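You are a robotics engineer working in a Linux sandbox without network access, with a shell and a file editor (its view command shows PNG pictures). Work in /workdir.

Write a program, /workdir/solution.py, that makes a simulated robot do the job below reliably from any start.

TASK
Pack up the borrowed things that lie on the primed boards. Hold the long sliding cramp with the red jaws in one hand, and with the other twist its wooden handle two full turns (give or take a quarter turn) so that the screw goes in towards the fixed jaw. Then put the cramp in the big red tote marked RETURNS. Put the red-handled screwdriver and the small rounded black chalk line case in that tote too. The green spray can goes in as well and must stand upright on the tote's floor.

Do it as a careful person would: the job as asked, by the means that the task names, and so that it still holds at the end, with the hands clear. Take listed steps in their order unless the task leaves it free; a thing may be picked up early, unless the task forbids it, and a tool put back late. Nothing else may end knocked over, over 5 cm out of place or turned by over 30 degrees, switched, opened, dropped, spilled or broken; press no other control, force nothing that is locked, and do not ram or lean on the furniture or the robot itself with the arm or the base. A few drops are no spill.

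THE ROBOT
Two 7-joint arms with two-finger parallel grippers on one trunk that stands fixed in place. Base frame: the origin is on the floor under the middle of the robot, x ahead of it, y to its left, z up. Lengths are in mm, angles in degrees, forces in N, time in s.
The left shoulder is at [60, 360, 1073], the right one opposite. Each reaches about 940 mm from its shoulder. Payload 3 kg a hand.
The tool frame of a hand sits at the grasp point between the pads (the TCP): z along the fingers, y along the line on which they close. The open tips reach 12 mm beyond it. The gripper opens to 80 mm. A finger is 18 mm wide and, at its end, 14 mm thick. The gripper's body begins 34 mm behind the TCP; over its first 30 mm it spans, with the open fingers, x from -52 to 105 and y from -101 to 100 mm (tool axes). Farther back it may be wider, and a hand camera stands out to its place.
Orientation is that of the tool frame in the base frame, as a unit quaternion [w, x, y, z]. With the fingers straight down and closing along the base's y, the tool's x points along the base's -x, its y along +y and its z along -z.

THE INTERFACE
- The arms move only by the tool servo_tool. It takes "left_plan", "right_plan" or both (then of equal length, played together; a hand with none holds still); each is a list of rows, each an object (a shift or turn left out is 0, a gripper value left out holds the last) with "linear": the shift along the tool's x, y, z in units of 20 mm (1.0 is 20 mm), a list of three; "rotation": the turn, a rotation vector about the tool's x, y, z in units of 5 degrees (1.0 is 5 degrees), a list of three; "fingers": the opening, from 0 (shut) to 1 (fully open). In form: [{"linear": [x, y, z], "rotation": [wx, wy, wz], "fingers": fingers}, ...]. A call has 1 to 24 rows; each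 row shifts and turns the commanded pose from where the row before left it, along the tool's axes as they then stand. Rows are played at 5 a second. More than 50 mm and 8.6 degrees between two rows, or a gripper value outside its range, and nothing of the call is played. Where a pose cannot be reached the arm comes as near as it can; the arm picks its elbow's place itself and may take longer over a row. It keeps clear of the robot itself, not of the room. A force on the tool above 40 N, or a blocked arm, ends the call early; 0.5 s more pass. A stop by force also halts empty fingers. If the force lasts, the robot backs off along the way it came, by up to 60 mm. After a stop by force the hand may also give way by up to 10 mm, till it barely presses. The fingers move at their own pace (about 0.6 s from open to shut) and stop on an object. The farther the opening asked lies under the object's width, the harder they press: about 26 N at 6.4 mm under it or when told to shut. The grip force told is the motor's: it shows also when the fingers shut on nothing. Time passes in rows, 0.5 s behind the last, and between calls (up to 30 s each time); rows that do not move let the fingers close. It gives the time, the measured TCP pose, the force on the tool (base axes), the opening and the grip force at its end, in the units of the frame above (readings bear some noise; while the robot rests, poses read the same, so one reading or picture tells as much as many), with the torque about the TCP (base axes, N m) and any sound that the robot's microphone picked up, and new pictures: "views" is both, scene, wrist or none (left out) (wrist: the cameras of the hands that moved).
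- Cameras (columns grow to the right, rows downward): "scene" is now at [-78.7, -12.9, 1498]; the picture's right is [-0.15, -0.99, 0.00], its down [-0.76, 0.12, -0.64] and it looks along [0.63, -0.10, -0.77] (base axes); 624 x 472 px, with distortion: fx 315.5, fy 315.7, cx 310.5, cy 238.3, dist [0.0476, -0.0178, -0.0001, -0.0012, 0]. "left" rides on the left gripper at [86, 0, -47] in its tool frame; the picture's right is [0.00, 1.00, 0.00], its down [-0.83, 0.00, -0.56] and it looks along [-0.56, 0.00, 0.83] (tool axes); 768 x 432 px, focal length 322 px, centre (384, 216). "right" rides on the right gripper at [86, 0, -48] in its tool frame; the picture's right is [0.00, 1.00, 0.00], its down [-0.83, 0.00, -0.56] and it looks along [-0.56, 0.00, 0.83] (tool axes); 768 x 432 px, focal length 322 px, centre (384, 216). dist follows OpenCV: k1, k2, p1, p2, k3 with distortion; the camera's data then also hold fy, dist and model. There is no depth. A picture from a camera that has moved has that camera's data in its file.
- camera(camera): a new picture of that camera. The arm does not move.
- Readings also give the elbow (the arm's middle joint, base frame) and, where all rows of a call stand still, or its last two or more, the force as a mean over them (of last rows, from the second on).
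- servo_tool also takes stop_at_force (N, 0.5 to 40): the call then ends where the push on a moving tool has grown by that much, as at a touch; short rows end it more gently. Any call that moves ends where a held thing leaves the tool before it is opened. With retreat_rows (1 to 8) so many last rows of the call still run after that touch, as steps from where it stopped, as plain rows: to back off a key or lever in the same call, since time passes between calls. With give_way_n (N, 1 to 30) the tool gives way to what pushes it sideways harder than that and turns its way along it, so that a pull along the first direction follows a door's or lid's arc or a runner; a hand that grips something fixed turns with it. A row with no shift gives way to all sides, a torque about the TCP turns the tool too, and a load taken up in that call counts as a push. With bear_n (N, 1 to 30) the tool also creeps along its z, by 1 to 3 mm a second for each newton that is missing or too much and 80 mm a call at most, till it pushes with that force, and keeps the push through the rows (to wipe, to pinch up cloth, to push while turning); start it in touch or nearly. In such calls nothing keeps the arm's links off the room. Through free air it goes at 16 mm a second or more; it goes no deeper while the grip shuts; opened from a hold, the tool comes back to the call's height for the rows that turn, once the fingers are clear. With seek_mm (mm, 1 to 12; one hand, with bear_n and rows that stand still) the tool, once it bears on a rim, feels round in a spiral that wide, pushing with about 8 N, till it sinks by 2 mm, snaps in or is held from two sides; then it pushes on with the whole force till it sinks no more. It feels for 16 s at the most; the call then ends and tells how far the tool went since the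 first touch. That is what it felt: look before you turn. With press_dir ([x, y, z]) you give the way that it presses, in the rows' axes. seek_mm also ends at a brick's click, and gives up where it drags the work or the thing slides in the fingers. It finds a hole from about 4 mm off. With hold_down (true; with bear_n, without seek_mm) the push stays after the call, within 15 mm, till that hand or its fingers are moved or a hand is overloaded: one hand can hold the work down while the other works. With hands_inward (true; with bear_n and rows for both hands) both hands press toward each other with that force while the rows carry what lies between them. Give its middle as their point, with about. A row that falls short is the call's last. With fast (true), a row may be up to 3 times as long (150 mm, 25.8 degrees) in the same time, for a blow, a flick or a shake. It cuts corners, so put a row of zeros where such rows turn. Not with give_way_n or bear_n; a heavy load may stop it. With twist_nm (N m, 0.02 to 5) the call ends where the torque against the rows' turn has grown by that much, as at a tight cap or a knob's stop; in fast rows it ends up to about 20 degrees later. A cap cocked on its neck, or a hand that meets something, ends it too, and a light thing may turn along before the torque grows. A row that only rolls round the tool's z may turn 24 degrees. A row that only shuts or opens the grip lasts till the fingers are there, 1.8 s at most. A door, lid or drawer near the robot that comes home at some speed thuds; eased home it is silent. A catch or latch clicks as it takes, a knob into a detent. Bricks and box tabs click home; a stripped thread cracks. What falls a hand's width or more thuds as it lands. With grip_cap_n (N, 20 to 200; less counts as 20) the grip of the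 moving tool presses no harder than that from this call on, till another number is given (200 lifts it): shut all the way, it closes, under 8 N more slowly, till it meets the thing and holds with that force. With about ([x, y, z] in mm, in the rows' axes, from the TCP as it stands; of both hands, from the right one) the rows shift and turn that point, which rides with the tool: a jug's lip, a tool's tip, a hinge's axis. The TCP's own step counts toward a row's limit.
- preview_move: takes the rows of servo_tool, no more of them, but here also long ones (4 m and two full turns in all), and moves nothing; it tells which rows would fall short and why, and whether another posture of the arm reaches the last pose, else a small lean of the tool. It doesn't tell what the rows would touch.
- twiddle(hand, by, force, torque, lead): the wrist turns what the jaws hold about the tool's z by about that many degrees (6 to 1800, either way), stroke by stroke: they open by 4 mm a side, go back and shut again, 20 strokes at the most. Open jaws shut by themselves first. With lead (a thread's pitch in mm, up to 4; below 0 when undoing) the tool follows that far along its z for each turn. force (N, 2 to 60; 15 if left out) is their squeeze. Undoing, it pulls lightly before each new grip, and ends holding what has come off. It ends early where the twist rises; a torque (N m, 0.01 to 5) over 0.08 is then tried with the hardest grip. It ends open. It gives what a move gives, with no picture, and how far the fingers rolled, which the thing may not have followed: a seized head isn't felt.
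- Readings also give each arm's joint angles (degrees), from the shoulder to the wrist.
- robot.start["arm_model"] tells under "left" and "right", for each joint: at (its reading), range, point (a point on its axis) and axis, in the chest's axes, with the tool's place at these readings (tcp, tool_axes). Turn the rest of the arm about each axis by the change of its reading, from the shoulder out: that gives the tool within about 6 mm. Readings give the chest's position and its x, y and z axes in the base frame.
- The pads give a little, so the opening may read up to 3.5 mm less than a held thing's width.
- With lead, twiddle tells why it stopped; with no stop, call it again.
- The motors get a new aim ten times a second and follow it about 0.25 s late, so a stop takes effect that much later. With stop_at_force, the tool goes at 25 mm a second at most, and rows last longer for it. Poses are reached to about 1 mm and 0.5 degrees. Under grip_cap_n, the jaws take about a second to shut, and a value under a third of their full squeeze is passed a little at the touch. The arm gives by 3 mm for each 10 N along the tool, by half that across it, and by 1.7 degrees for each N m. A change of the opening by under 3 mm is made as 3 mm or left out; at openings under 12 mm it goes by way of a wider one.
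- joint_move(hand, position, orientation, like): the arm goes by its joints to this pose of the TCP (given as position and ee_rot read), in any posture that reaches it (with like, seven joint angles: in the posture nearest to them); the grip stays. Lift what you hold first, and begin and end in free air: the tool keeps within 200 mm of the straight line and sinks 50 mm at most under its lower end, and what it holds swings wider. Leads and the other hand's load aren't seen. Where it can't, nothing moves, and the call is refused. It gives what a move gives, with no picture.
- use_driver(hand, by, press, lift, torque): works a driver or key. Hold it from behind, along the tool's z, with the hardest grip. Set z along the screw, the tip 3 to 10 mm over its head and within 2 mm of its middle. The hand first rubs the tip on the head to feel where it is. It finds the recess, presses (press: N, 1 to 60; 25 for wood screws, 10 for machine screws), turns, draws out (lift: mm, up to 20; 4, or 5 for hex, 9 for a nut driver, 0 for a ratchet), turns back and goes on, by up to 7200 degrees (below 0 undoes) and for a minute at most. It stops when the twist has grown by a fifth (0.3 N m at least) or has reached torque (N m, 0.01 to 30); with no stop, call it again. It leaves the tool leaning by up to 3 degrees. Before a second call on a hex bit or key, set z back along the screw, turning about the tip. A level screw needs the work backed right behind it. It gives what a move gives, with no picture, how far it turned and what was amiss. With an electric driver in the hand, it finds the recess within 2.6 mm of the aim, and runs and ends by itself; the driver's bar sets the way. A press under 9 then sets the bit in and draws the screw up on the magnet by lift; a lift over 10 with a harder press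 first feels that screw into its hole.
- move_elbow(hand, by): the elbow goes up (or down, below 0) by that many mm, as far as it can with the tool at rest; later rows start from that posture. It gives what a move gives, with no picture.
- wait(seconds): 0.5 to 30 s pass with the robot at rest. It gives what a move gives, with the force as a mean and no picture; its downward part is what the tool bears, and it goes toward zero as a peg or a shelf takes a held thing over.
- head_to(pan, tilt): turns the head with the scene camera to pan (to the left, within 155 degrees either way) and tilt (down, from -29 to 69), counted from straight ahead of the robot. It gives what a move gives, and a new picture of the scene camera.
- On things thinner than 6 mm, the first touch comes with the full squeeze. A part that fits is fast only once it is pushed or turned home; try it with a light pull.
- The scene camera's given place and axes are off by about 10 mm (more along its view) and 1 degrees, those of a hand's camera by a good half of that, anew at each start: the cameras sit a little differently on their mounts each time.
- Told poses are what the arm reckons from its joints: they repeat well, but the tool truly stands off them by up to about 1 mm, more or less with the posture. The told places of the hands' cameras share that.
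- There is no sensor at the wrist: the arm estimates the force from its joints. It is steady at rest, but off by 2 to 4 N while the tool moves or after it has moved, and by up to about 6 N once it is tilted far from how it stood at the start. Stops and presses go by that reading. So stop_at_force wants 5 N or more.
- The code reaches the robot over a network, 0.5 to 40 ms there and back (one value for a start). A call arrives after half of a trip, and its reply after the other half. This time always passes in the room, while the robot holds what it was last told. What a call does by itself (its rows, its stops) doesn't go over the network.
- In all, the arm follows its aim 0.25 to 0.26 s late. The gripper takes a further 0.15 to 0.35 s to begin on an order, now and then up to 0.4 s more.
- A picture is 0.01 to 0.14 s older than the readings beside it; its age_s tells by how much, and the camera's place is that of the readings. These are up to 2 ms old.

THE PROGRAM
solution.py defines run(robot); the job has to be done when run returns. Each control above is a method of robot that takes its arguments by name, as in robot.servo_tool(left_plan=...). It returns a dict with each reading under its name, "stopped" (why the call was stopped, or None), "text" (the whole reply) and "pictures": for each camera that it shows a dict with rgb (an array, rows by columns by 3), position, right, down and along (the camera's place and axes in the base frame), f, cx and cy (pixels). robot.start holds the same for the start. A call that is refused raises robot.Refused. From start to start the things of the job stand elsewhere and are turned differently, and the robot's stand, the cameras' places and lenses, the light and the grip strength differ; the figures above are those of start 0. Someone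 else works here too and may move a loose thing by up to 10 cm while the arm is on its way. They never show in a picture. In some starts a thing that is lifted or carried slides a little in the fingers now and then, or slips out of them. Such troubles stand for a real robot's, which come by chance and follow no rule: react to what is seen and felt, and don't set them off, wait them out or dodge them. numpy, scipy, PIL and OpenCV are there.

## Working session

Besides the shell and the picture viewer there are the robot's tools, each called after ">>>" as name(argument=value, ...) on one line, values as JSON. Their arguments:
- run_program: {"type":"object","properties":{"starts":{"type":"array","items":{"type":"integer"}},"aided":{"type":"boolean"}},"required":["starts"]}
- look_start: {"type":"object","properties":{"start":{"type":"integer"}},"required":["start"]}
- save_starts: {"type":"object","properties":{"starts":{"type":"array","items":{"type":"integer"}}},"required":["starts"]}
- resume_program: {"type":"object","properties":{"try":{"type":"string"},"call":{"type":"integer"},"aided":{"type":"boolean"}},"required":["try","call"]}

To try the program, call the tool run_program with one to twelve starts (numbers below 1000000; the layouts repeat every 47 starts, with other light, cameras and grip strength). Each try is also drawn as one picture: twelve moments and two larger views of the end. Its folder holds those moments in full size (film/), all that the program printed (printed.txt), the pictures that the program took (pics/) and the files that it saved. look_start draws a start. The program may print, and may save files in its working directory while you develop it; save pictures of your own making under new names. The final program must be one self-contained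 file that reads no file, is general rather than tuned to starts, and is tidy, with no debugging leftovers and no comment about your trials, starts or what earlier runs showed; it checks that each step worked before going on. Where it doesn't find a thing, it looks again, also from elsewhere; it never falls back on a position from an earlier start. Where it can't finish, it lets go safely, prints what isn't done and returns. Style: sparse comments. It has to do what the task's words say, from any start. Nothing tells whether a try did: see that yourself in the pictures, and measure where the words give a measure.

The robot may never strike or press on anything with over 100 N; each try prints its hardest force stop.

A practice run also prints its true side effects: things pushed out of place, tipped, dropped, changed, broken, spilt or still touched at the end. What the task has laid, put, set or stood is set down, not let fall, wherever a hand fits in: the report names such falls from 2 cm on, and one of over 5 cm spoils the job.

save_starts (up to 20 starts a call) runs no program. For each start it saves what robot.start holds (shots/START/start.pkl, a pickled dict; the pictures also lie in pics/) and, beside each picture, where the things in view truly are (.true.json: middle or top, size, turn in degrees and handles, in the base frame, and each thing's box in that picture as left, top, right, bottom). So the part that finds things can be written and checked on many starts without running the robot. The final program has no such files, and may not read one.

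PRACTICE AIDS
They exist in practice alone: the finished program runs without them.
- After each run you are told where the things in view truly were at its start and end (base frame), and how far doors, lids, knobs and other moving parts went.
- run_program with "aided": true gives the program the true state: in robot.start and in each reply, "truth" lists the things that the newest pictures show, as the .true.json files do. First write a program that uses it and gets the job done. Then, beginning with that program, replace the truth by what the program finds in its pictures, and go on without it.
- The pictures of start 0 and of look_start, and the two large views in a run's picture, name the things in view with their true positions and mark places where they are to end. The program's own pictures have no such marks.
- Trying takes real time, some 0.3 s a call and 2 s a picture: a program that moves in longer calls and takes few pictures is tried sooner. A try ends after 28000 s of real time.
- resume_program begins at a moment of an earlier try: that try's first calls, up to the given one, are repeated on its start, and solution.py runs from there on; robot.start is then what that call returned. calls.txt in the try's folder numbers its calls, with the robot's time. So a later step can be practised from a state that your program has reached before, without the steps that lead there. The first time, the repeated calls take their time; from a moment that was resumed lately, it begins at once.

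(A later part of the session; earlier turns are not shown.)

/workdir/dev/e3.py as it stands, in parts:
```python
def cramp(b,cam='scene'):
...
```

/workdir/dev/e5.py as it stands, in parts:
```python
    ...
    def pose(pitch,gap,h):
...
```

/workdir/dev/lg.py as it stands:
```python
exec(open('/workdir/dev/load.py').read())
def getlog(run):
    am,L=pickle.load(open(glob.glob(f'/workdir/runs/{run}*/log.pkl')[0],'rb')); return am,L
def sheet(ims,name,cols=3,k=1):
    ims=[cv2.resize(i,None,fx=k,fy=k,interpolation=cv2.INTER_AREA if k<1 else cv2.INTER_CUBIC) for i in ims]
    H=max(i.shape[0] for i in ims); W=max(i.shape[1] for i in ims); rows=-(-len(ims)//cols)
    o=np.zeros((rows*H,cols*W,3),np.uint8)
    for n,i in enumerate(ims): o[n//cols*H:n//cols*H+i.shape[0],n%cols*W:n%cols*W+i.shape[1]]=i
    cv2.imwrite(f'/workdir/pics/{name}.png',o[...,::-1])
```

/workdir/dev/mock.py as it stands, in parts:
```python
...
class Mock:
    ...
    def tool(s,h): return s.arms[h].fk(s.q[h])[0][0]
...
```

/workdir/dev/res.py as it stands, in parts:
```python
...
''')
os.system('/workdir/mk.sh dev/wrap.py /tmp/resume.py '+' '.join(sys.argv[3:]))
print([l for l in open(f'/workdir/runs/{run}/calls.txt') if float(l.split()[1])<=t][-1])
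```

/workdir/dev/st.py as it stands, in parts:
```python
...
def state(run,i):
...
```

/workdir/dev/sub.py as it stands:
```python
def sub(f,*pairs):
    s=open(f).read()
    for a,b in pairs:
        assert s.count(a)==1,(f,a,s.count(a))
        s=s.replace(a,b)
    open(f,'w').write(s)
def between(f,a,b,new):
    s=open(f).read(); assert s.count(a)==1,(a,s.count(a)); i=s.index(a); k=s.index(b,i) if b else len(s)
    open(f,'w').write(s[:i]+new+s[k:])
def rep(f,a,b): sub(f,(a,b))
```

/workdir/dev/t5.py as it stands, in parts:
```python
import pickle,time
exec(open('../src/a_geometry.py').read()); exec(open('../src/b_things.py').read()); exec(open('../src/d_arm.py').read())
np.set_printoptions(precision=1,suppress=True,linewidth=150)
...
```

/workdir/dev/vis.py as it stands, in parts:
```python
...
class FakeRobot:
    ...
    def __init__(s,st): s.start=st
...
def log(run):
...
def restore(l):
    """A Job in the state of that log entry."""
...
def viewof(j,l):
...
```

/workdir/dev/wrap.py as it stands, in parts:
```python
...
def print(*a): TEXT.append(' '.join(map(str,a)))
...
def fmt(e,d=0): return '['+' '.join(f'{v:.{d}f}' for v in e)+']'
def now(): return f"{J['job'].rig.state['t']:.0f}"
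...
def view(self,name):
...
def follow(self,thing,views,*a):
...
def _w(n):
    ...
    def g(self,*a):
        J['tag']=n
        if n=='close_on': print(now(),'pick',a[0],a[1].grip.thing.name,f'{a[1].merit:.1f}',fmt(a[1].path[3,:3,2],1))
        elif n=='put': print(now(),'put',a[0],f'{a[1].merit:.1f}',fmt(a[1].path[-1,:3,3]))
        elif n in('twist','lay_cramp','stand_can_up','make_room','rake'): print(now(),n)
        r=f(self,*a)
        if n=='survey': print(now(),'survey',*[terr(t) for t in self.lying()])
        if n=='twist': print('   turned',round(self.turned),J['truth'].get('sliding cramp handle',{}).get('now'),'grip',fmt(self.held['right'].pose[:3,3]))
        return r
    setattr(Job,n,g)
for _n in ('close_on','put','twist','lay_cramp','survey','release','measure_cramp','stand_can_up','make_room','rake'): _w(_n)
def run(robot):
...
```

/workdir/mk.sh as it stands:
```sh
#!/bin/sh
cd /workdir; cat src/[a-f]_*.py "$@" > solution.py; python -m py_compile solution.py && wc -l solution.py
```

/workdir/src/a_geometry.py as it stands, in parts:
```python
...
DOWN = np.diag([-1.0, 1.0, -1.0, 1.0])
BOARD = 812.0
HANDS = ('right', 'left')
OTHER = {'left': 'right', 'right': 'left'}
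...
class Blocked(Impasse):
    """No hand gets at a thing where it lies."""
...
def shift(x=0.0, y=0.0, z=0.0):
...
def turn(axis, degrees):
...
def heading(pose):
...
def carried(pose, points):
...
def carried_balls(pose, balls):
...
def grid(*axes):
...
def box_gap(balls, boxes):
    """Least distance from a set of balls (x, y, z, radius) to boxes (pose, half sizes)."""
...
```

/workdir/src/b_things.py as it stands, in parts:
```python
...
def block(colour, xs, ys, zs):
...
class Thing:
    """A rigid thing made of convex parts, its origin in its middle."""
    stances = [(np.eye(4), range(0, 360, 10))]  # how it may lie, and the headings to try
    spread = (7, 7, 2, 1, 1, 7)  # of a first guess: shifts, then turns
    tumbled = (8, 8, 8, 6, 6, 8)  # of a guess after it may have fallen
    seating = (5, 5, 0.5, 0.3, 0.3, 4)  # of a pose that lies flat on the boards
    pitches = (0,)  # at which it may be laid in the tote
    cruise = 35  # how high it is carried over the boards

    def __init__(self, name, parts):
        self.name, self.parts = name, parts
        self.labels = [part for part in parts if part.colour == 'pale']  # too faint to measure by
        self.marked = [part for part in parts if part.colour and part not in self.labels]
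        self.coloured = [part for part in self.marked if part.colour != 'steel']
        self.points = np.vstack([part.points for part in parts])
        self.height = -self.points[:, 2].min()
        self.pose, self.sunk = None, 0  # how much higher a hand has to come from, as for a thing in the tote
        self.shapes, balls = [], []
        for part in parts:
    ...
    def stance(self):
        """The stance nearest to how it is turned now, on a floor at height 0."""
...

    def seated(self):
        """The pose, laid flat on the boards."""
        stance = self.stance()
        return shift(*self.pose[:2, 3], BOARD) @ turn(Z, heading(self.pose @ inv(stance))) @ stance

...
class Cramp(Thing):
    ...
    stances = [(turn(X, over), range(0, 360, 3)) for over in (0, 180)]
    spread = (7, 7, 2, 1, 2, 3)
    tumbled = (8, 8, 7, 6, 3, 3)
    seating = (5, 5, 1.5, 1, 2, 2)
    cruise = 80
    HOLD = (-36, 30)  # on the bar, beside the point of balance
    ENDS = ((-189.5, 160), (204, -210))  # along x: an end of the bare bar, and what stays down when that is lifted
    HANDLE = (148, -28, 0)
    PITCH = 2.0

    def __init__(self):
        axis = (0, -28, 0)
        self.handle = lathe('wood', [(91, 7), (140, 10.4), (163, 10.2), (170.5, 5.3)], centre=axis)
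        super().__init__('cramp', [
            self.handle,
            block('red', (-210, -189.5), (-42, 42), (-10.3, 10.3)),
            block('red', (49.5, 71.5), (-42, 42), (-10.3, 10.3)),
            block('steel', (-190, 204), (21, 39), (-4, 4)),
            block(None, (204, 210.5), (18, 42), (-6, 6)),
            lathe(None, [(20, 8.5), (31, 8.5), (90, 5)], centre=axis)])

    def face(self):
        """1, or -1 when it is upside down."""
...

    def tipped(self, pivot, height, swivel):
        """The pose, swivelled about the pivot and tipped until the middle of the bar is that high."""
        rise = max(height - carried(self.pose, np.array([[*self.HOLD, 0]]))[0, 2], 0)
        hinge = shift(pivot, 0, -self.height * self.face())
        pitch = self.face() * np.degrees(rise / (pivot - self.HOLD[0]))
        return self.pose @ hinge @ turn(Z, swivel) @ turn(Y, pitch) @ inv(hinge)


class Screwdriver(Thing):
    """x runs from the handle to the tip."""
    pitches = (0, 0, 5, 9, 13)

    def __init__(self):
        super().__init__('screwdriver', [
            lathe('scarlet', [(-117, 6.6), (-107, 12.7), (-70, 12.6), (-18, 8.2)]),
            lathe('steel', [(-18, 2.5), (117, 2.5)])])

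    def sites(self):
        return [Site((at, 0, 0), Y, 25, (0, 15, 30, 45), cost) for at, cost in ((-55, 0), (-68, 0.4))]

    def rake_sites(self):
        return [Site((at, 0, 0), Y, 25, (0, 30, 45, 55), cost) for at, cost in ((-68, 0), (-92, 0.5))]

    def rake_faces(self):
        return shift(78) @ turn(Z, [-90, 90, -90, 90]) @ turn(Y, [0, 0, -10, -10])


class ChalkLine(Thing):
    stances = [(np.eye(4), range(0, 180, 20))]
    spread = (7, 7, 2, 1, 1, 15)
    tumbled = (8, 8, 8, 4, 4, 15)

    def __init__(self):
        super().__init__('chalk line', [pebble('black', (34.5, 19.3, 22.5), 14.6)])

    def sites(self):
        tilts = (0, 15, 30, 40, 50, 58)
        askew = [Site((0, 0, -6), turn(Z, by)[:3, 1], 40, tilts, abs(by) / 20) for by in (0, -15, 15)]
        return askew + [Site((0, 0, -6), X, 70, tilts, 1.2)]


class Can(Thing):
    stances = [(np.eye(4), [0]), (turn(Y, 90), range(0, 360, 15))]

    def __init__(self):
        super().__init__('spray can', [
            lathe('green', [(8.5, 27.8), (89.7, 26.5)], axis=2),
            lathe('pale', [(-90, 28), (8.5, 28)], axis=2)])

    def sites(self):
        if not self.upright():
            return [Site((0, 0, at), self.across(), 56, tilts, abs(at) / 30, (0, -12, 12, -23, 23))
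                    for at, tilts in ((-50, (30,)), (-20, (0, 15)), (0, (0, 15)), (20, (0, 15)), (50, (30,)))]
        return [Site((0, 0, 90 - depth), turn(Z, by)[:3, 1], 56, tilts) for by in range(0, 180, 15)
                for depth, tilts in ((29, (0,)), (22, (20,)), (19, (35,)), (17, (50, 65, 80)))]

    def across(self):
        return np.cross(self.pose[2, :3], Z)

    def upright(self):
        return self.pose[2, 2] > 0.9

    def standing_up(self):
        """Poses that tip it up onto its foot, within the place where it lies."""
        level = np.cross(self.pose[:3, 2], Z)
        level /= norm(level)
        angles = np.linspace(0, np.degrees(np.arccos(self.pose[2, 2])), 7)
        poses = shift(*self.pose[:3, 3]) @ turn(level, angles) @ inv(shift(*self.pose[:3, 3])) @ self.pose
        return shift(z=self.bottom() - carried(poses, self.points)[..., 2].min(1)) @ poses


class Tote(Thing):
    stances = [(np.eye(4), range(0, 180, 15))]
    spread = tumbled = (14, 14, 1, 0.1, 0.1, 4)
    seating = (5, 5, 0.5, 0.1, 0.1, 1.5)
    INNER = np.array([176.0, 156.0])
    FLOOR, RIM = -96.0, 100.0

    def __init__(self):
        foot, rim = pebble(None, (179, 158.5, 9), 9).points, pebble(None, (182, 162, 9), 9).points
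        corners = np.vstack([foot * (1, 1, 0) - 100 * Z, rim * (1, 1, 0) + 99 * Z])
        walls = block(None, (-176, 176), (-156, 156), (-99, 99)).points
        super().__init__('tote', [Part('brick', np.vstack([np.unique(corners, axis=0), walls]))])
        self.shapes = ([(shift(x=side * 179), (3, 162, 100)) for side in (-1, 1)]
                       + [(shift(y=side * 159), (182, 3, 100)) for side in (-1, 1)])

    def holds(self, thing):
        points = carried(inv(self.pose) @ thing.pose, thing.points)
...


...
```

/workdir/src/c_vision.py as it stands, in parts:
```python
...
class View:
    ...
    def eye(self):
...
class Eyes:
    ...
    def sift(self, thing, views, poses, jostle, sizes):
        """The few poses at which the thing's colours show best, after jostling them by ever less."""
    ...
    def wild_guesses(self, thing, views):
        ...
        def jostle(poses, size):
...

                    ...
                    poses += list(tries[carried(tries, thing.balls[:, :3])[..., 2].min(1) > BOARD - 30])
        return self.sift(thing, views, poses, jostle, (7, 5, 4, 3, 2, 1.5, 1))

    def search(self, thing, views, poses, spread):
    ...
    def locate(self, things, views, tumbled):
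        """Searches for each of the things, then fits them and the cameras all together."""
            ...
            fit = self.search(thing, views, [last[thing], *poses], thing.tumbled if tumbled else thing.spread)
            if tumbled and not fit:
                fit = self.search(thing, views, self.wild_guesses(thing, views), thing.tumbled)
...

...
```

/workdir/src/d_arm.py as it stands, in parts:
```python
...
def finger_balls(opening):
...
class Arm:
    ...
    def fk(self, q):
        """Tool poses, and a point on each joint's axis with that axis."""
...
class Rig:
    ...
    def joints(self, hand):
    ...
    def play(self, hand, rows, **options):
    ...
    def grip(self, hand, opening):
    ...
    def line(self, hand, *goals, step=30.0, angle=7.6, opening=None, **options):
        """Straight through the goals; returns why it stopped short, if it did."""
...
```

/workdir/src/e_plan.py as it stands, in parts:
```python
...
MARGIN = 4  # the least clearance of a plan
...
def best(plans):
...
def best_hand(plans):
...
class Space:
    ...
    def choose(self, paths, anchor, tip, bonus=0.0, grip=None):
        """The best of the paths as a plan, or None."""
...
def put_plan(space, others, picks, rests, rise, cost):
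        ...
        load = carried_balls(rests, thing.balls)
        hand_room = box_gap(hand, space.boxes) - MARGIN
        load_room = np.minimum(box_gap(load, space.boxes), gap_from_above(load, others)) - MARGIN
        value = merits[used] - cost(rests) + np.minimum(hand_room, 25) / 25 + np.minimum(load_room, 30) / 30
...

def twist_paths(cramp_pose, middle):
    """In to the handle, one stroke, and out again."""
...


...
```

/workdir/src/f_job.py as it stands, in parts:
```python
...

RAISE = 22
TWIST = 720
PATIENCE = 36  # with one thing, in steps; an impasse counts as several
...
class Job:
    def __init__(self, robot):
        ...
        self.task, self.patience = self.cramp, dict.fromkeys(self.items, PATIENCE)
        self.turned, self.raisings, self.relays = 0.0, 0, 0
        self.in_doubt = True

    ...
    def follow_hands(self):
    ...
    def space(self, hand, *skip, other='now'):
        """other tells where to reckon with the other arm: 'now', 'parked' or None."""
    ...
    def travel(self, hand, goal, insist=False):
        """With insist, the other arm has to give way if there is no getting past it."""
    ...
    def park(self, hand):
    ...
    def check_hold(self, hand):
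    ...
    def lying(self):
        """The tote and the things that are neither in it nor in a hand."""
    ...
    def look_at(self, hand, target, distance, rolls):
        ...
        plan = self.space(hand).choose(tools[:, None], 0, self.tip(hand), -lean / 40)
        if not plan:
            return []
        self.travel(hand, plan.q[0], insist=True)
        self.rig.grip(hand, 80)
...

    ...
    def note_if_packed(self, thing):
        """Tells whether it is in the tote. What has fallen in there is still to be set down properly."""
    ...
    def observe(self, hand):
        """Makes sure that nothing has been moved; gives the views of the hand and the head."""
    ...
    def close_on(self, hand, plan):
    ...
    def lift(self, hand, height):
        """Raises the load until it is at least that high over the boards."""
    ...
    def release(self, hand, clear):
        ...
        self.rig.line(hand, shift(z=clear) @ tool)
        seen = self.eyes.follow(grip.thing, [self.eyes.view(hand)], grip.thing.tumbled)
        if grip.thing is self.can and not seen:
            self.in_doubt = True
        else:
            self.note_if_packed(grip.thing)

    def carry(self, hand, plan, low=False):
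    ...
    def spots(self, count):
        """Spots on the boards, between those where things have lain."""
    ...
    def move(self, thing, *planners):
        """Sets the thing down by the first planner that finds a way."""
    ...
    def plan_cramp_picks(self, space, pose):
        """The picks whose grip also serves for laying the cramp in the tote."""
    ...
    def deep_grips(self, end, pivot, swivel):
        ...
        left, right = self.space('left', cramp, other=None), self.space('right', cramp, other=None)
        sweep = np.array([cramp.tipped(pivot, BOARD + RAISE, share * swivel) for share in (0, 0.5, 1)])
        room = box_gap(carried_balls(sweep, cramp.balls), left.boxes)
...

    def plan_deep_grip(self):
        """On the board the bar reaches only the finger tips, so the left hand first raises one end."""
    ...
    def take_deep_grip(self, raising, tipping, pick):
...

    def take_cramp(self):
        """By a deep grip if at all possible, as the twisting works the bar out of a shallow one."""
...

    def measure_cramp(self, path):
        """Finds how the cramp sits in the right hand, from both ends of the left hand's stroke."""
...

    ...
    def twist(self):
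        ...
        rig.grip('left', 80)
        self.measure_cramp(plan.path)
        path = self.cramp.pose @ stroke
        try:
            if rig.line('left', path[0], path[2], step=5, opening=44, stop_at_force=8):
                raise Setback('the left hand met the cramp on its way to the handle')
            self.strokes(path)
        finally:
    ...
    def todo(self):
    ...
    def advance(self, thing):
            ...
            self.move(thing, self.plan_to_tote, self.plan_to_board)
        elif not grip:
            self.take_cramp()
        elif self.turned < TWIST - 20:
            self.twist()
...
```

```bash
cd /workdir; export OMP_NUM_THREADS=1 OPENBLAS_NUM_THREADS=1; cat > /tmp/ed6.py <<'E'
exec(open('/workdir/dev/sub.py').read())
A,B,C,E,F=['src/'+n+'.py' for n in ('a_geometry','b_things','c_vision','e_plan','f_job')]
rep(B,'''    cruise = 35  # how high it is carried over the boards
''','''    cruise = 35  # how high it is carried over the boards
    slender = True  # so that it may lean on something
    axis = np.zeros(3)  # about which it is round
''')
rep(B,'''    def seated(self):
''','''    def unrolled(self, pose):
        """The same place, turned about its axis to be as near as may be to lying in its last stance."""
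        poses = pose @ turn(self.axis, np.arange(0, 360, 3))
        return poses[(poses[:, 2, :3] @ self.stances[-1][0][2, :3]).argmax()]

    def seated(self):
''')
rep(B,'''    pitches = (0, 0, 5, 9, 13)
''','''    pitches = (0, 0, 5, 9, 13)
    axis = X
''')
rep(B,'''    tumbled = (8, 8, 8, 4, 4, 15)
''','''    tumbled = (8, 8, 8, 4, 4, 15)
    slender = False
''')
rep(B,'''    stances = [(np.eye(4), [0]), (turn(Y, 90), range(0, 360, 15))]
''','''    stances = [(np.eye(4), [0]), (turn(Y, 90), range(0, 360, 15))]
    axis = Z
''')
rep(B,'''    INNER = np.array''','''    slender = False
    INNER = np.array''')
rep(B,'''        super().__init__('cramp', [
            self.handle,
            block('red', (-210, -189.5), (-42, 42), (-10.3, 10.3)),
            block('red', (49.5, 71.5), (-42, 42), (-10.3, 10.3)),
''','''        self.jaw = block('red', (49.5, 71.5), (-42, 42), (-10.3, 10.3))
        super().__init__('cramp', [
            self.handle,
            self.jaw,
            block('red', (-210, -189.5), (-42, 42), (-10.3, 10.3)),
''')
rep(B,'''    def tipped(self, pivot, height, swivel):
        """The pose, swivelled about the pivot and tipped until the middle of the bar is that high."""
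        rise = max(height - carried(self.pose, np.array([[*self.HOLD, 0]]))[0, 2], 0)
''','''    def wanted_rise(self):
        """How much higher the middle of the bar has to be for a deep grip."""
        return max(BOARD + self.RAISE - carried(self.pose, np.array([[*self.HOLD, 0]]))[0, 2], 0)

    def tipped(self, pivot, swivel):
        """The pose, swivelled about the pivot and tipped up for a deep grip."""
''')
rep(B,"np.degrees(rise / (pivot","np.degrees(self.wanted_rise() / (pivot")
rep(B,"    PITCH = 2.0\n","    PITCH = 2.0\n    RAISE = 22\n")
rep(F,"RAISE = 22\n","")
rep(F,"cramp.tipped(pivot, BOARD + RAISE, share * swivel)","cramp.tipped(pivot, share * swivel)")
rep(C,"        return self.sift(thing, views, poses, jostle, (7, 5, 4, 3, 2, 1.5, 1))\n","        return [thing.unrolled(pose) for pose in self.sift(thing, views, poses, jostle, (7, 5, 4, 3, 2, 1.5, 1))]\n")
rep(C,"            if tumbled and not fit:","            if tumbled and thing.slender and not fit:")
rep(E,"        hand_room = box_gap(hand, space.boxes) - MARGIN\n","        hand_room = box_gap(hand, space.boxes) - 2 * MARGIN\n")
rep(E,'''def twist_paths(''','''def topple_plan(space, cramp, middle):
    """Shut fingers come down beside the sliding jaw and push it over, to where there is room near the middle."""
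    jaw = carried(cramp.pose, cramp.jaw.points)
    side, yaw, tilt = grid((-90, 90), range(0, 360, 90), (-15, 0, 15))
    ways = shift(*jaw[:, :2].mean(0), max(jaw[:, 2].max() - 16, BOARD + 25)) @ turn(Z, heading(cramp.pose) + side)
    rear = carried(inv(ways), jaw)[..., :1].min(1) - 24
    paths = (ways[:, None] @ shift(np.where(np.arange(5) < 3, rear, 40), 0, [90, 45, 0, 0, 90])
             @ (turn(Z, yaw) @ turn(Y, tilt) @ DOWN)[:, None])
    landings = ways @ shift(65) @ inv(ways) @ cramp.seated()
    room = box_gap(carried_balls(landings[:, None] @ turn(X, [0, 180]), cramp.balls), space.boxes).min(1)
    bonus = room.clip(max=20) / 5 - norm(landings[:, :2, 3] - middle, axis=1) / 100
    return space.choose(paths, 2, finger_balls(0), bonus)


def twist_paths(''')
rep(F,'''        seen = self.eyes.follow(grip.thing, [self.eyes.view(hand)], grip.thing.tumbled)
        if grip.thing is self.can and not seen:
            self.in_doubt = True
        else:
            self.note_if_packed(grip.thing)
''','''        thing, spread = grip.thing, grip.thing.tumbled
        if not self.tote.holds(thing):
            thing.pose, spread = thing.seated(), thing.seating
        if self.eyes.follow(thing, [self.eyes.view(hand)], spread) or thing is not self.can:
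            self.note_if_packed(thing)
        else:
            self.in_doubt = True
''')
between(F,"    def take_cramp(self):","    def measure_cramp(",'''    def topple_cramp(self):
        middle = self.spots(100).mean(0)
        plans = {hand: topple_plan(self.space(hand, self.cramp, other='parked'), self.cramp, middle) for hand in HANDS}
        hand = best_hand(plans)
        if not hand:
            raise Blocked('there is no way to lay the cramp flat')
        self.park(OTHER[hand])
        self.travel(hand, plans[hand].q[0])
        self.observe(hand)
        self.rig.grip(hand, 0)
        self.rig.line(hand, *plans[hand].path[:-1], step=5, stop_at_force=10)
        self.in_doubt = True

    def take_cramp(self):
        """By a deep grip if at all possible, as the bar may slide out of a shallow one."""
        flat = self.cramp.wanted_rise() > 3
        plans = flat and self.raisings < 3 and self.plan_deep_grip()
        if plans:
            self.raisings += 1
            self.take_deep_grip(*plans)
            self.raisings = self.relays = 0
        else:
            picks = self.plan_cramp_picks(self.space('right', self.cramp, other='parked'), self.cramp.pose)
            if not picks or flat and self.relays < 3:
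                self.raisings, self.relays = 0, self.relays + 1
                return self.set_cramp_down()
            self.park('left')
            self.close_on('right', best(picks))
        self.lift('right', 120 + self.cramp.sunk)

    def set_cramp_down(self):
        """On the boards, lying so that both hands get at it."""
        self.move(self.cramp, partial(self.plan_to_board, toward=75))

''')
rep(F,'''        if not plan:
            return self.move(self.cramp, partial(self.plan_to_board, toward=75))
''','''        if not plan:
            return self.set_cramp_down()
''')
rep(F,'''        self.measure_cramp(plan.path)
        path = self.cramp.pose @ stroke
''','''        self.measure_cramp(plan.path)
        if self.held['right'].pose[2, 3] * self.cramp.face() > 4 and self.regrips < 2:
            self.regrips += 1  # the bar has slid to the finger tips
            return self.set_cramp_down()
        path = self.cramp.pose @ stroke
''')
rep(F,"        self.turned, self.raisings, self.relays = 0.0, 0, 0\n","        self.turned, self.raisings, self.relays, self.regrips = 0.0, 0, 0, 0\n")
rep(F,'''        elif not grip:
            self.take_cramp()
''','''        elif not grip and abs(thing.pose[2, 1]) > 0.35:
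            self.topple_cramp()
        elif not grip:
            self.take_cramp()
''')
rep('dev/wrap.py',"'stand_can_up','make_room','rake'): print","'stand_can_up','make_room','rake','topple_cramp','set_cramp_down'): print")
rep('dev/wrap.py',"'stand_can_up','make_room','rake'): _w","'stand_can_up','make_room','rake','topple_cramp','set_cramp_down'): _w")
rep('dev/wrap.py',"if n=='twist': print(","if n=='twist' and self.held['right']: print(")
E
python /tmp/ed6.py; grep -n "parts\[" src/*; cat > /tmp/v3.py <<'E'
exec(open('/workdir/dev/vis.py').read())
L=log('029_start132'); j,N=restore(L[17]); views=[viewof(j,L[i]) for i in range(17,22)]
t0=time.time(); j.eyes.locate(j.lying(),views,True); print(time.time()-t0)
for t in j.eyes.things: print(t.name,t.pose[:3,3],t.pose[2,:3])
for h in HANDS:
    p=topple_plan(j.space(h,j.cramp,other='parked'),j.cramp,np.array([620,170]))
    print(h,p and (p.merit,p.path[:,:3,3],p.path[0,:3,:3]))
E
python /tmp/v3.py
```

```text
10.075000524520874
tote [ 682.2 -209.8  912.2] [ 0. -0.  1.]
cramp [459.4  55.  854.2] [-0.  -0.9  0.5]
screwdriver [635.4 209.5 824.7] [-0. -0.  1.]
chalk line [523.6 108.4 834.2] [-0. -0.  1.]
spray can [971.3 245.6 901.9] [-0.  0.  1.]
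right (np.float64(3.159496460446417), array([[508.8, 119.3, 969.5],
       [508.8, 119.3, 924.5],
       [508.8, 119.3, 879.5],
       [415.1, 112.5, 879.5],
       [415.1, 112.5, 969.5]]), array([[ 1. ,  0.1, -0.3],
       [ 0.1, -1. , -0. ],
       [-0.3,  0. , -1. ]]))
left (np.float64(3.1552421338932253), array([[508.8, 119.3, 969.5],
       [508.8, 119.3, 924.5],
       [508.8, 119.3, 879.5],
       [415.1, 112.5, 879.5],
       [415.1, 112.5, 969.5]]), array([[ 1. ,  0.1, -0.3],
       [ 0.1, -1. , -0. ],
       [-0.3,  0. , -1. ]]))
```

```bash
cd /workdir; cat > dev/drop.py <<'E'

import random
R=random.Random(); INJ={'cramp':R.choice(['twist','carry','carry']),'spray can':'carry'}
def _let_fall(self,hand,why):
    print(now(),'INJECT',why,fmt(self.rig.tool(hand)[:3,3]))
    self.rig.play(hand,[{'fingers':1.0}]); self.rig.play(hand,[{}]*3); self.rig.grip(hand,0); self.check_hold(hand)
_strokes=Job.strokes
def strokes(self,path):
    if INJ.get('cramp')=='twist':
        del INJ['cramp']; self.rig.grip('left',44); self.rig.line('left',self.rig.tool('left')@shift(z=-60)); _let_fall(self,'right','twist')
    _strokes(self,path)
Job.strokes=strokes
_pt=Job.pass_through
def pass_through(self,hand,postures):
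    g=self.held[hand]
    if g and INJ.get(g.thing.name)=='carry' and J.get('goal') is not None and J['tag'] in('put','lay_cramp'):
        q=np.vstack([self.rig.joints(hand),postures]); fine=between(np.linspace(0,len(q)-1,10*len(q)),q)
        P=(self.rig.arms[hand].fk(fine)[0]@inv(g.pose))[:,:2,3]; d=norm(P-J['goal'],axis=1)
        k=np.flatnonzero(d<J['cut'])
        if len(k):
            del INJ[g.thing.name]; n=int(k[0]*(len(q)-1)/(len(fine)-1))
            _pt(self,hand,[*q[1:n+1],fine[k[0]]]); _let_fall(self,hand,f"carry {J['share']:.2f}")
    _pt(self,hand,postures)
Job.pass_through=pass_through
_carry=Job.carry
def carry(self,hand,plan,low=False):
    self.follow_hands(); goal=(plan.path[0]@inv(plan.grip.pose))[:2,3]; J['goal']=None
    if norm(goal-self.tote.pose[:2,3])<200:
        J['goal']=goal; J['share']=R.uniform(0.05,0.85); J['cut']=(1-J['share'])*norm(goal-plan.grip.thing.pose[:2,3])
    try: return _carry(self,hand,plan,low)
    finally: J['goal']=None
Job.carry=carry
_todo=Job.todo
Job.todo=lambda self:_todo(self) if self.rig.state['t']<1150 else []
_step=Job.step
def step(self):
    try: return _step(self)
    except IndexError:
        if self.todo(): raise
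Job.step=step
E
./mk.sh dev/wrap.py dev/drop.py; cat dev/m3.py; export OMP_NUM_THREADS=1 OPENBLAS_NUM_THREADS=1; python dev/m2.py 40 44 > /tmp/o1 2>&1 & python dev/m2.py 36 5 > /tmp/o2 2>&1; wait; cat /tmp/o1 /tmp/o2
```

```text
1975 solution.py
exec(open('/workdir/dev/load.py').read()); exec(open('/workdir/dev/mock.py').read())
m=Mock(int(sys.argv[1])); 
class F: poses=seen=match=type('D',(),{'__getitem__':lambda s,k:1.0})()
Eyes.fit=lambda *a:F
def loc(self,things,views,t):
    for t in things: t.pose=m.T[t.name].copy()
Eyes.locate=loc; Eyes.keep=lambda *a:0; Eyes.has_moved=lambda *a:False; Eyes.guesses=lambda self,t,v:[m.T[t.name]]
exec(open('/workdir/dev/wrap.py').read()); import os; os.chdir('/tmp'); run(m); _print('\n'.join(TEXT[-8:]))
40 L:cra15 R:cra28 R:scr15 (8:60+473) R:cha40 (noskim [-25 -36  -9  22 105  43 151]) L:spr35 (7:174+298) [ 688. -161.]  30s 
44 R:cra10 (9:131+0) L:cra15 L:cra30 R:cra10 R:scr15 (6:54+523) R:cha30 (noskim [-28 -42   4  33  48  39 149]) L:spr50 (8:199+316) [ 690. -212.]  53s Setback: the fingers did not get hold of the cramp. 
36 L:cra42 R:cra20 L:scr30 (4:183+0) L:scr30 (8:138+324) R:cha15 (noskim [-29 -48  -5  49  22  16 239]) L:spr50 (10:326+471) [ 628. -205.]  37s 
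5 L:cra0 R:cra10 R:scr15 (8:59+469) L:cha30 (noskim [ 15 -73   7 100 -14  14  86]) R:cha0 (7:111+319) L:spr35 (7:91+366) [ 665. -186.]  36s 
```

>>> run_program(starts=[141,142,143,144,145,146,147,148,149,150,151,152], aided=true)

```text
start 141: the program ran to its end; ended at 1187 s after 664 calls; force stops 3, the hardest at 40 N; side effects: none; picture: runs/030_start141/film.png
truly, at the start (base frame, mm): sliding cramp middle [400.0, 233.0, 823.0], turned 172.0 degrees; sliding cramp handle middle [275.0, 278.0, 823.0], turned to 0.0 degrees (shut 0.0, open 2880.0); returns tote middle [680.0, -210.0, 912.0], turned -90.0 degrees; screwdriver middle [665.0, 155.0, 825.0], turned 102.0 degrees; black chalk line middle [839.0, 47.0, 834.0], turned 171.0 degrees; primer spray can middle [786.0, 210.0, 902.0], turned -129.0 degrees; tote top [680.0, -210.0, 816.0], turned -90.0 degrees
truly, at the end (base frame, mm): sliding cramp middle [786.0, 167.0, 821.0], turned 69.0 degrees; sliding cramp handle middle [805.0, 295.0, 826.0], turned to 0.4 degrees (shut 0.0, open 2880.0); returns tote middle [680.0, -211.0, 912.0], turned -90.0 degrees; screwdriver middle [685.0, 170.0, 824.0], turned 71.0 degrees; black chalk line middle [841.0, -16.0, 805.0], turned -178.0 degrees; primer spray can middle [489.0, 206.0, 902.0], turned 167.0 degrees; tote top [680.0, -211.0, 816.0], turned -90.0 degrees
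truly, parts that move: sliding cramp handle turns from 0 (shut) to 2880 (open) degrees: 0 at the start, 0 to 0.4 on the way, 0.4 at the end; sliding cramp jaw slides from 0 (shut) to 205 (open) mm: 0 at the start, 0 to 3.6 on the way, 3.6 at the end; sliding cramp pad slides from 0 (shut) to 16 (open) mm: 0 at the start, 0 to 0 on the way, 0 at the end
2 setbacks Not done: the handle has been turned by only 0 degrees. Not done: the cramp is not packed as asked. Not done: the screwdriver is not packed as asked. Not done: the chalk line is not packed as asked. Not done: the spray can is not packed as asked.

start 142: the program ran to its end; ended at 1163 s after 508 calls; force stops 0; side effects: none; picture: runs/030_start142/film.png
truly, at the start (base frame, mm): sliding cramp middle [400.0, 121.0, 821.0], turned -90.0 degrees; sliding cramp handle middle [372.0, -10.0, 826.0], turned to 0.0 degrees (shut 0.0, open 2880.0); returns tote middle [680.0, -260.0, 912.0], turned -90.0 degrees; screwdriver middle [645.0, 48.0, 824.0], turned -175.0 degrees; black chalk line middle [806.0, 158.0, 834.0], turned 17.0 degrees; primer spray can middle [886.0, 6.0, 902.0], turned -161.0 degrees; tote top [680.0, -260.0, 816.0], turned -90.0 degrees
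truly, at the end (base frame, mm): sliding cramp middle [623.0, -237.0, 917.0], turned -60.0 degrees; sliding cramp handle middle [694.0, -314.0, 844.0], turned to 701.6 degrees (shut 0.0, open 2880.0); returns tote middle [682.0, -269.0, 912.0], turned -90.0 degrees; screwdriver middle [715.0, -252.0, 828.0], turned 149.0 degrees; black chalk line middle [806.0, 158.0, 834.0], turned 17.0 degrees; primer spray can middle [886.0, 6.0, 902.0], turned -161.0 degrees
truly, parts that move: sliding cramp handle turns from 0 (shut) to 2880 (open) degrees: 0 at the start, 0 to 702.2 on the way, 701.6 at the end; sliding cramp pad slides from 0 (shut) to 16 (open) mm: 0 at the start, 0 to 3.9 on the way, 3.9 at the end; sliding cramp jaw slides from 0 (shut) to 205 (open) mm: -0 at the start, -0 to 2.4 on the way, 1.9 at the end
11 setbacks Not done: the cramp is not packed as asked. Not done: the chalk line is not packed as asked. Not done: the spray can is not packed as asked.

start 143: the program ran to its end; ended at 1195 s after 535 calls; force stops 0; side effects: sliding cramp1 was dropped, not set down; sliding cramp was let fall 15 cm into its place; picture: runs/030_start143/film.png
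truly, at the start (base frame, mm): sliding cramp middle [417.0, 103.0, 823.0], turned -175.0 degrees; sliding cramp handle middle [284.0, 120.0, 823.0], turned to 0.0 degrees (shut 0.0, open 2880.0); returns tote middle [680.0, -210.0, 912.0], turned -90.0 degrees; screwdriver middle [649.0, 271.0, 825.0], turned -168.0 degrees; black chalk line middle [814.0, 83.0, 834.0], turned 33.0 degrees; primer spray can middle [814.0, 298.0, 902.0], turned -175.0 degrees; tote top [680.0, -210.0, 816.0], turned -90.0 degrees
truly, at the end (base frame, mm): sliding cramp middle [660.0, -158.0, 925.0], turned -164.0 degrees; sliding cramp handle middle [549.0, -161.0, 982.0], turned to 737.3 degrees (shut 0.0, open 2880.0); returns tote middle [679.0, -209.0, 912.0], turned -90.0 degrees; screwdriver middle [481.0, 112.0, 824.0], turned -159.0 degrees; black chalk line middle [814.0, 83.0, 834.0], turned 33.0 degrees; primer spray can middle [814.0, 298.0, 902.0], turned -175.0 degrees; tote top [679.0, -209.0, 816.0], turned -90.0 degrees
truly, parts that move: sliding cramp handle turns from 0 (shut) to 2880 (open) degrees: 0 at the start, 0 to 737.3 on the way, 737.3 at the end; sliding cramp pad slides from 0 (shut) to 16 (open) mm: 0 at the start, 0 to 4.1 on the way, 4.1 at the end; sliding cramp jaw slides from 0 (shut) to 205 (open) mm: 0 at the start, 0 to 4.5 on the way, 4.5 at the end
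7 setbacks Not done: the cramp is not packed as asked. Not done: the screwdriver is not packed as asked. Not done: the chalk line is not packed as asked. Not done: the spray can is not packed as asked.

start 144: the program ran to its end; ended at 1184 s after 570 calls; force stops 0; side effects: sliding cramp1 was dropped, not set down; sliding cramp was let fall 17 cm into its place; picture: runs/030_start144/film.png
truly, at the start (base frame, mm): sliding cramp middle [391.0, 73.0, 823.0], turned -172.0 degrees; sliding cramp handle middle [257.0, 82.0, 823.0], turned to 0.0 degrees (shut 0.0, open 2880.0); returns tote middle [680.0, -210.0, 912.0], turned -90.0 degrees; screwdriver middle [755.0, 202.0, 825.0], turned 5.0 degrees; black chalk line middle [559.0, 216.0, 834.0], turned -172.0 degrees; primer spray can middle [714.0, 293.0, 902.0], turned -90.0 degrees; tote top [680.0, -210.0, 816.0], turned -90.0 degrees
truly, at the end (base frame, mm): sliding cramp middle [513.0, 60.0, 918.0], turned 109.0 degrees; sliding cramp handle middle [501.0, 168.0, 841.0], turned to 0.1 degrees (shut 0.0, open 2880.0); returns tote middle [710.0, -206.0, 912.0], turned -97.0 degrees; screwdriver middle [755.0, 207.0, 824.0], turned 5.0 degrees; black chalk line middle [617.0, 240.0, 834.0], turned -140.0 degrees; primer spray can middle [556.0, 187.0, 902.0], turned -112.0 degrees; tote top [710.0, -206.0, 816.0], turned -97.0 degrees
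truly, parts that move: sliding cramp handle turns from 0 (shut) to 2880 (open) degrees: 0 at the start, 0 to 0.1 on the way, 0.1 at the end; sliding cramp pad slides from 0 (shut) to 16 (open) mm: 0 at the start, 0 to 0 on the way, 0 at the end; sliding cramp jaw slides from 0 (shut) to 205 (open) mm: 0 at the start, 0 to 0.3 on the way, 0.1 at the end
4 setbacks Not done: the handle has been turned by only 0 degrees. Not done: the cramp is not packed as asked. Not done: the screwdriver is not packed as asked. Not done: the chalk line is not packed as asked. Not done: the spray can is not packed as asked.

start 145: the program ran to its end; ended at 1117 s after 579 calls; force stops 0; side effects: sill can tipped; sill can was dropped, not set down; primer spray can was let fall 28 cm into its place; picture: runs/030_start145/film.png
truly, at the start (base frame, mm): sliding cramp middle [400.0, 121.0, 821.0], turned -90.0 degrees; sliding cramp handle middle [372.0, -10.0, 826.0], turned to 0.0 degrees (shut 0.0, open 2880.0); returns tote middle [680.0, -260.0, 912.0], turned -90.0 degrees; screwdriver middle [551.0, 190.0, 824.0], turned -45.0 degrees; black chalk line middle [780.0, 172.0, 834.0], turned 118.0 degrees; primer spray can middle [936.0, 106.0, 902.0], turned 178.0 degrees; tote top [680.0, -260.0, 816.0], turned -90.0 degrees
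truly, at the end (base frame, mm): sliding cramp middle [697.0, -253.0, 870.0], turned 38.0 degrees; sliding cramp handle middle [810.0, -201.0, 896.0], turned to 736.8 degrees (shut 0.0, open 2880.0); returns tote middle [679.0, -254.0, 912.0], turned -88.0 degrees; screwdriver middle [639.0, -190.0, 828.0], turned 30.0 degrees; black chalk line middle [694.0, -297.0, 838.0], turned 100.0 degrees; primer spray can middle [943.0, 103.0, 840.0], turned 152.0 degrees; tote top [679.0, -254.0, 816.0], turned -88.0 degrees
truly, parts that move: sliding cramp handle turns from 0 (shut) to 2880 (open) degrees: 0 at the start, 0 to 736.8 on the way, 736.8 at the end; sliding cramp jaw slides from 0 (shut) to 205 (open) mm: -0 at the start, -0 to 2.6 on the way, 2.6 at the end; sliding cramp pad slides from 0 (shut) to 16 (open) mm: 0 at the start, 0 to 4.1 on the way, 4.1 at the end
8 setbacks Not done: the spray can is not packed as asked.

start 146: the program ran to its end; ended at 713 s after 407 calls; force stops 0; side effects: none; picture: runs/030_start146/film.png
truly, at the start (base frame, mm): sliding cramp middle [400.0, 171.0, 821.0], turned -90.0 degrees; sliding cramp handle middle [372.0, 40.0, 826.0], turned to 0.0 degrees (shut 0.0, open 2880.0); returns tote middle [680.0, -210.0, 912.0], turned -90.0 degrees; screwdriver middle [539.0, 225.0, 824.0], turned 108.0 degrees; black chalk line middle [902.0, 113.0, 834.0], turned 3.0 degrees; primer spray can middle [925.0, 187.0, 902.0], turned -170.0 degrees; tote top [680.0, -210.0, 816.0], turned -90.0 degrees
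truly, at the end (base frame, mm): sliding cramp middle [661.0, -209.0, 870.0], turned 144.0 degrees; sliding cramp handle middle [546.0, -160.0, 896.0], turned to 720.4 degrees (shut 0.0, open 2880.0); returns tote middle [679.0, -210.0, 912.0], turned -90.0 degrees; screwdriver middle [731.0, -149.0, 828.0], turned 156.0 degrees; black chalk line middle [718.0, -293.0, 838.0], turned 47.0 degrees; primer spray can middle [617.0, -287.0, 906.0], turned 151.0 degrees
truly, parts that move: sliding cramp handle turns from 0 (shut) to 2880 (open) degrees: 0 at the start, 0 to 720.4 on the way, 720.4 at the end; sliding cramp pad slides from 0 (shut) to 16 (open) mm: 0 at the start, 0 to 4 on the way, 4 at the end; sliding cramp jaw slides from 0 (shut) to 205 (open) mm: -0 at the start, -0 to 1.6 on the way, 1.6 at the end
2 setbacks

start 147: the program ran to its end; ended at 1197 s after 533 calls; force stops 0; side effects: sliding cramp1 was dropped, not set down; sliding cramp was let fall 7 cm into its place; picture: runs/030_start147/film.png
truly, at the start (base frame, mm): sliding cramp middle [353.0, 174.0, 823.0], turned 56.0 degrees; sliding cramp handle middle [449.0, 266.0, 823.0], turned to 0.0 degrees (shut 0.0, open 2880.0); returns tote middle [680.0, -210.0, 912.0], turned -90.0 degrees; screwdriver middle [561.0, 166.0, 825.0], turned -96.0 degrees; black chalk line middle [840.0, 136.0, 834.0], turned 164.0 degrees; primer spray can middle [702.0, 199.0, 902.0], turned 50.0 degrees; tote top [680.0, -210.0, 816.0], turned -90.0 degrees
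truly, at the end (base frame, mm): sliding cramp middle [661.0, -211.0, 869.0], turned -144.0 degrees; sliding cramp handle middle [548.0, -259.0, 894.0], turned to 738.4 degrees (shut 0.0, open 2880.0); returns tote middle [678.0, -211.0, 912.0], turned -90.0 degrees; screwdriver middle [471.0, 161.0, 824.0], turned -180.0 degrees; black chalk line middle [840.0, 136.0, 834.0], turned 164.0 degrees; primer spray can middle [702.0, 199.0, 902.0], turned 50.0 degrees
truly, parts that move: sliding cramp handle turns from 0 (shut) to 2880 (open) degrees: 0 at the start, 0 to 738.4 on the way, 738.4 at the end; sliding cramp jaw slides from 0 (shut) to 205 (open) mm: 0 at the start, 0 to 4.4 on the way, 4.4 at the end; sliding cramp pad slides from 0 (shut) to 16 (open) mm: 0 at the start, 0 to 4.1 on the way, 4.1 at the end
11 setbacks Not done: the cramp is not packed as asked. Not done: the screwdriver is not packed as asked. Not done: the chalk line is not packed as asked. Not done: the spray can is not packed as asked.

start 148: the program ran to its end; ended at 723 s after 400 calls; force stops 0; side effects: none; picture: runs/030_start148/film.png
truly, at the start (base frame, mm): sliding cramp middle [400.0, 171.0, 821.0], turned -90.0 degrees; sliding cramp handle middle [372.0, 40.0, 826.0], turned to 0.0 degrees (shut 0.0, open 2880.0); returns tote middle [680.0, -210.0, 912.0], turned -90.0 degrees; screwdriver middle [539.0, 147.0, 824.0], turned 78.0 degrees; black chalk line middle [814.0, 251.0, 834.0], turned 98.0 degrees; primer spray can middle [925.0, 89.0, 902.0], turned -67.0 degrees; tote top [680.0, -210.0, 816.0], turned -90.0 degrees
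truly, at the end (base frame, mm): sliding cramp middle [659.0, -207.0, 870.0], turned 144.0 degrees; sliding cramp handle middle [544.0, -159.0, 896.0], turned to 721.0 degrees (shut 0.0, open 2880.0); returns tote middle [677.0, -207.0, 912.0], turned -90.0 degrees; screwdriver middle [624.0, -235.0, 828.0], turned 154.0 degrees; black chalk line middle [771.0, -129.0, 838.0], turned 43.0 degrees; primer spray can middle [685.0, -105.0, 906.0], turned 71.0 degrees; tote top [677.0, -207.0, 816.0], turned -90.0 degrees
truly, parts that move: sliding cramp handle turns from 0 (shut) to 2880 (open) degrees: 0 at the start, 0 to 721 on the way, 721 at the end; sliding cramp jaw slides from 0 (shut) to 205 (open) mm: -0 at the start, -0 to 1.9 on the way, 1.9 at the end; sliding cramp pad slides from 0 (shut) to 16 (open) mm: 0 at the start, 0 to 4 on the way, 4 at the end
2 setbacks

start 149: the program ran to its end; ended at 1162 s after 669 calls; force stops 0; side effects: none; picture: runs/030_start149/film.png
truly, at the start (base frame, mm): sliding cramp middle [400.0, 171.0, 821.0], turned -90.0 degrees; sliding cramp handle middle [372.0, 41.0, 826.0], turned to 0.0 degrees (shut 0.0, open 2880.0); returns tote middle [680.0, -210.0, 912.0], turned -90.0 degrees; screwdriver middle [721.0, 221.0, 824.0], turned -96.0 degrees; black chalk line middle [640.0, 244.0, 834.0], turned 52.0 degrees; primer spray can middle [752.0, 42.0, 902.0], turned 155.0 degrees; tote top [680.0, -210.0, 816.0], turned -90.0 degrees
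truly, at the end (base frame, mm): sliding cramp middle [694.0, -209.0, 870.0], turned 37.0 degrees; sliding cramp handle middle [806.0, -160.0, 896.0], turned to 702.3 degrees (shut 0.0, open 2880.0); returns tote middle [676.0, -209.0, 912.0], turned -89.0 degrees; screwdriver middle [529.0, 93.0, 824.0], turned -50.0 degrees; black chalk line middle [640.0, 244.0, 834.0], turned 52.0 degrees; primer spray can middle [752.0, 42.0, 902.0], turned 155.0 degrees; tote top [676.0, -209.0, 816.0], turned -89.0 degrees
truly, parts that move: sliding cramp handle turns from 0 (shut) to 2880 (open) degrees: 0 at the start, 0 to 702.3 on the way, 702.3 at the end; sliding cramp jaw slides from 0 (shut) to 205 (open) mm: -0 at the start, -0 to 4.7 on the way, 4.7 at the end; sliding cramp pad slides from 0 (shut) to 16 (open) mm: 0 at the start, 0 to 3.9 on the way, 3.9 at the end
2 setbacks Not done: the screwdriver is not packed as asked. Not done: the chalk line is not packed as asked. Not done: the spray can is not packed as asked.

start 150: the program ran to its end; ended at 733 s after 413 calls; force stops 0; side effects: none; picture: runs/030_start150/film.png
truly, at the start (base frame, mm): sliding cramp middle [400.0, 171.0, 821.0], turned -90.0 degrees; sliding cramp handle middle [372.0, 40.0, 826.0], turned to 0.0 degrees (shut 0.0, open 2880.0); returns tote middle [680.0, -210.0, 912.0], turned -90.0 degrees; screwdriver middle [659.0, 239.0, 824.0], turned 67.0 degrees; black chalk line middle [833.0, 66.0, 834.0], turned -154.0 degrees; primer spray can middle [758.0, 207.0, 902.0], turned 79.0 degrees; tote top [680.0, -210.0, 816.0], turned -90.0 degrees
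truly, at the end (base frame, mm): sliding cramp middle [663.0, -210.0, 870.0], turned -144.0 degrees; sliding cramp handle middle [548.0, -259.0, 896.0], turned to 717.1 degrees (shut 0.0, open 2880.0); returns tote middle [681.0, -210.0, 912.0], turned -90.0 degrees; screwdriver middle [738.0, -269.0, 828.0], turned -164.0 degrees; black chalk line middle [725.0, -128.0, 838.0], turned 120.0 degrees; primer spray can middle [630.0, -121.0, 906.0], turned -140.0 degrees; tote top [681.0, -210.0, 816.0], turned -90.0 degrees
truly, parts that move: sliding cramp handle turns from 0 (shut) to 2880 (open) degrees: 0 at the start, 0 to 717.2 on the way, 717.1 at the end; sliding cramp jaw slides from 0 (shut) to 205 (open) mm: -0 at the start, -0 to 1.9 on the way, 1.9 at the end; sliding cramp pad slides from 0 (shut) to 16 (open) mm: 0 at the start, 0 to 4 on the way, 4 at the end
2 setbacks

start 151: the program ran to its end; ended at 1150 s after 496 calls; force stops 0; side effects: sill can tipped; sill can was dropped, not set down; sliding cramp1 was dropped, not set down; sliding cramp was let fall 24 cm into its place; primer spray can was let fall 28 cm into its place; picture: runs/030_start151/film.png
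truly, at the start (base frame, mm): sliding cramp middle [400.0, 71.0, 821.0], turned -90.0 degrees; sliding cramp handle middle [372.0, -60.0, 826.0], turned to 0.0 degrees (shut 0.0, open 2880.0); returns tote middle [680.0, -310.0, 912.0], turned -90.0 degrees; screwdriver middle [760.0, 119.0, 824.0], turned -84.0 degrees; black chalk line middle [493.0, 8.0, 834.0], turned 77.0 degrees; primer spray can middle [670.0, 141.0, 902.0], turned -158.0 degrees; tote top [680.0, -310.0, 816.0], turned -90.0 degrees
truly, at the end (base frame, mm): sliding cramp middle [607.0, -111.0, 823.0], turned 6.0 degrees; sliding cramp handle middle [735.0, -126.0, 823.0], turned to 703.9 degrees (shut 0.0, open 2880.0); returns tote middle [680.0, -312.0, 912.0], turned -90.0 degrees; screwdriver middle [659.0, -305.0, 828.0], turned 175.0 degrees; black chalk line middle [611.0, -390.0, 838.0], turned 49.0 degrees; primer spray can middle [819.0, -103.0, 834.0], turned -45.0 degrees; tote top [680.0, -312.0, 816.0], turned -90.0 degrees
truly, parts that move: sliding cramp handle turns from 0 (shut) to 2880 (open) degrees: 0 at the start, 0 to 703.9 on the way, 703.9 at the end; sliding cramp jaw slides from 0 (shut) to 205 (open) mm: -0 at the start, -0 to 0.8 on the way, 0.8 at the end; sliding cramp pad slides from 0 (shut) to 16 (open) mm: 0 at the start, 0 to 3.9 on the way, 3.9 at the end
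9 setbacks Not done: the cramp is not packed as asked. Not done: the spray can is not packed as asked.

start 152: the program ran to its end; ended at 733 s after 400 calls; force stops 0; side effects: none; picture: runs/030_start152/film.png
truly, at the start (base frame, mm): sliding cramp middle [365.0, 67.0, 823.0], turned 120.0 degrees; sliding cramp handle middle [325.0, 195.0, 823.0], turned to 0.0 degrees (shut 0.0, open 2880.0); returns tote middle [680.0, -310.0, 912.0], turned -90.0 degrees; screwdriver middle [690.0, 100.0, 825.0], turned 90.0 degrees; black chalk line middle [874.0, 12.0, 834.0], turned 69.0 degrees; primer spray can middle [759.0, 149.0, 902.0], turned 101.0 degrees; tote top [680.0, -310.0, 816.0], turned -90.0 degrees
truly, at the end (base frame, mm): sliding cramp middle [661.0, -308.0, 870.0], turned 144.0 degrees; sliding cramp handle middle [546.0, -260.0, 896.0], turned to 701.6 degrees (shut 0.0, open 2880.0); returns tote middle [678.0, -309.0, 912.0], turned -90.0 degrees; screwdriver middle [720.0, -254.0, 828.0], turned 158.0 degrees; black chalk line middle [664.0, -347.0, 838.0], turned 89.0 degrees; primer spray can middle [742.0, -413.0, 906.0], turned 126.0 degrees; tote top [678.0, -309.0, 816.0], turned -90.0 degrees
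truly, parts that move: sliding cramp handle turns from 0 (shut) to 2880 (open) degrees: 0 at the start, 0 to 701.6 on the way, 701.6 at the end; sliding cramp pad slides from 0 (shut) to 16 (open) mm: 0 at the start, 0 to 3.9 on the way, 3.9 at the end; sliding cramp jaw slides from 0 (shut) to 205 (open) mm: 0 at the start, 0 to 2.9 on the way, 2.9 at the end
2 setbacks
```

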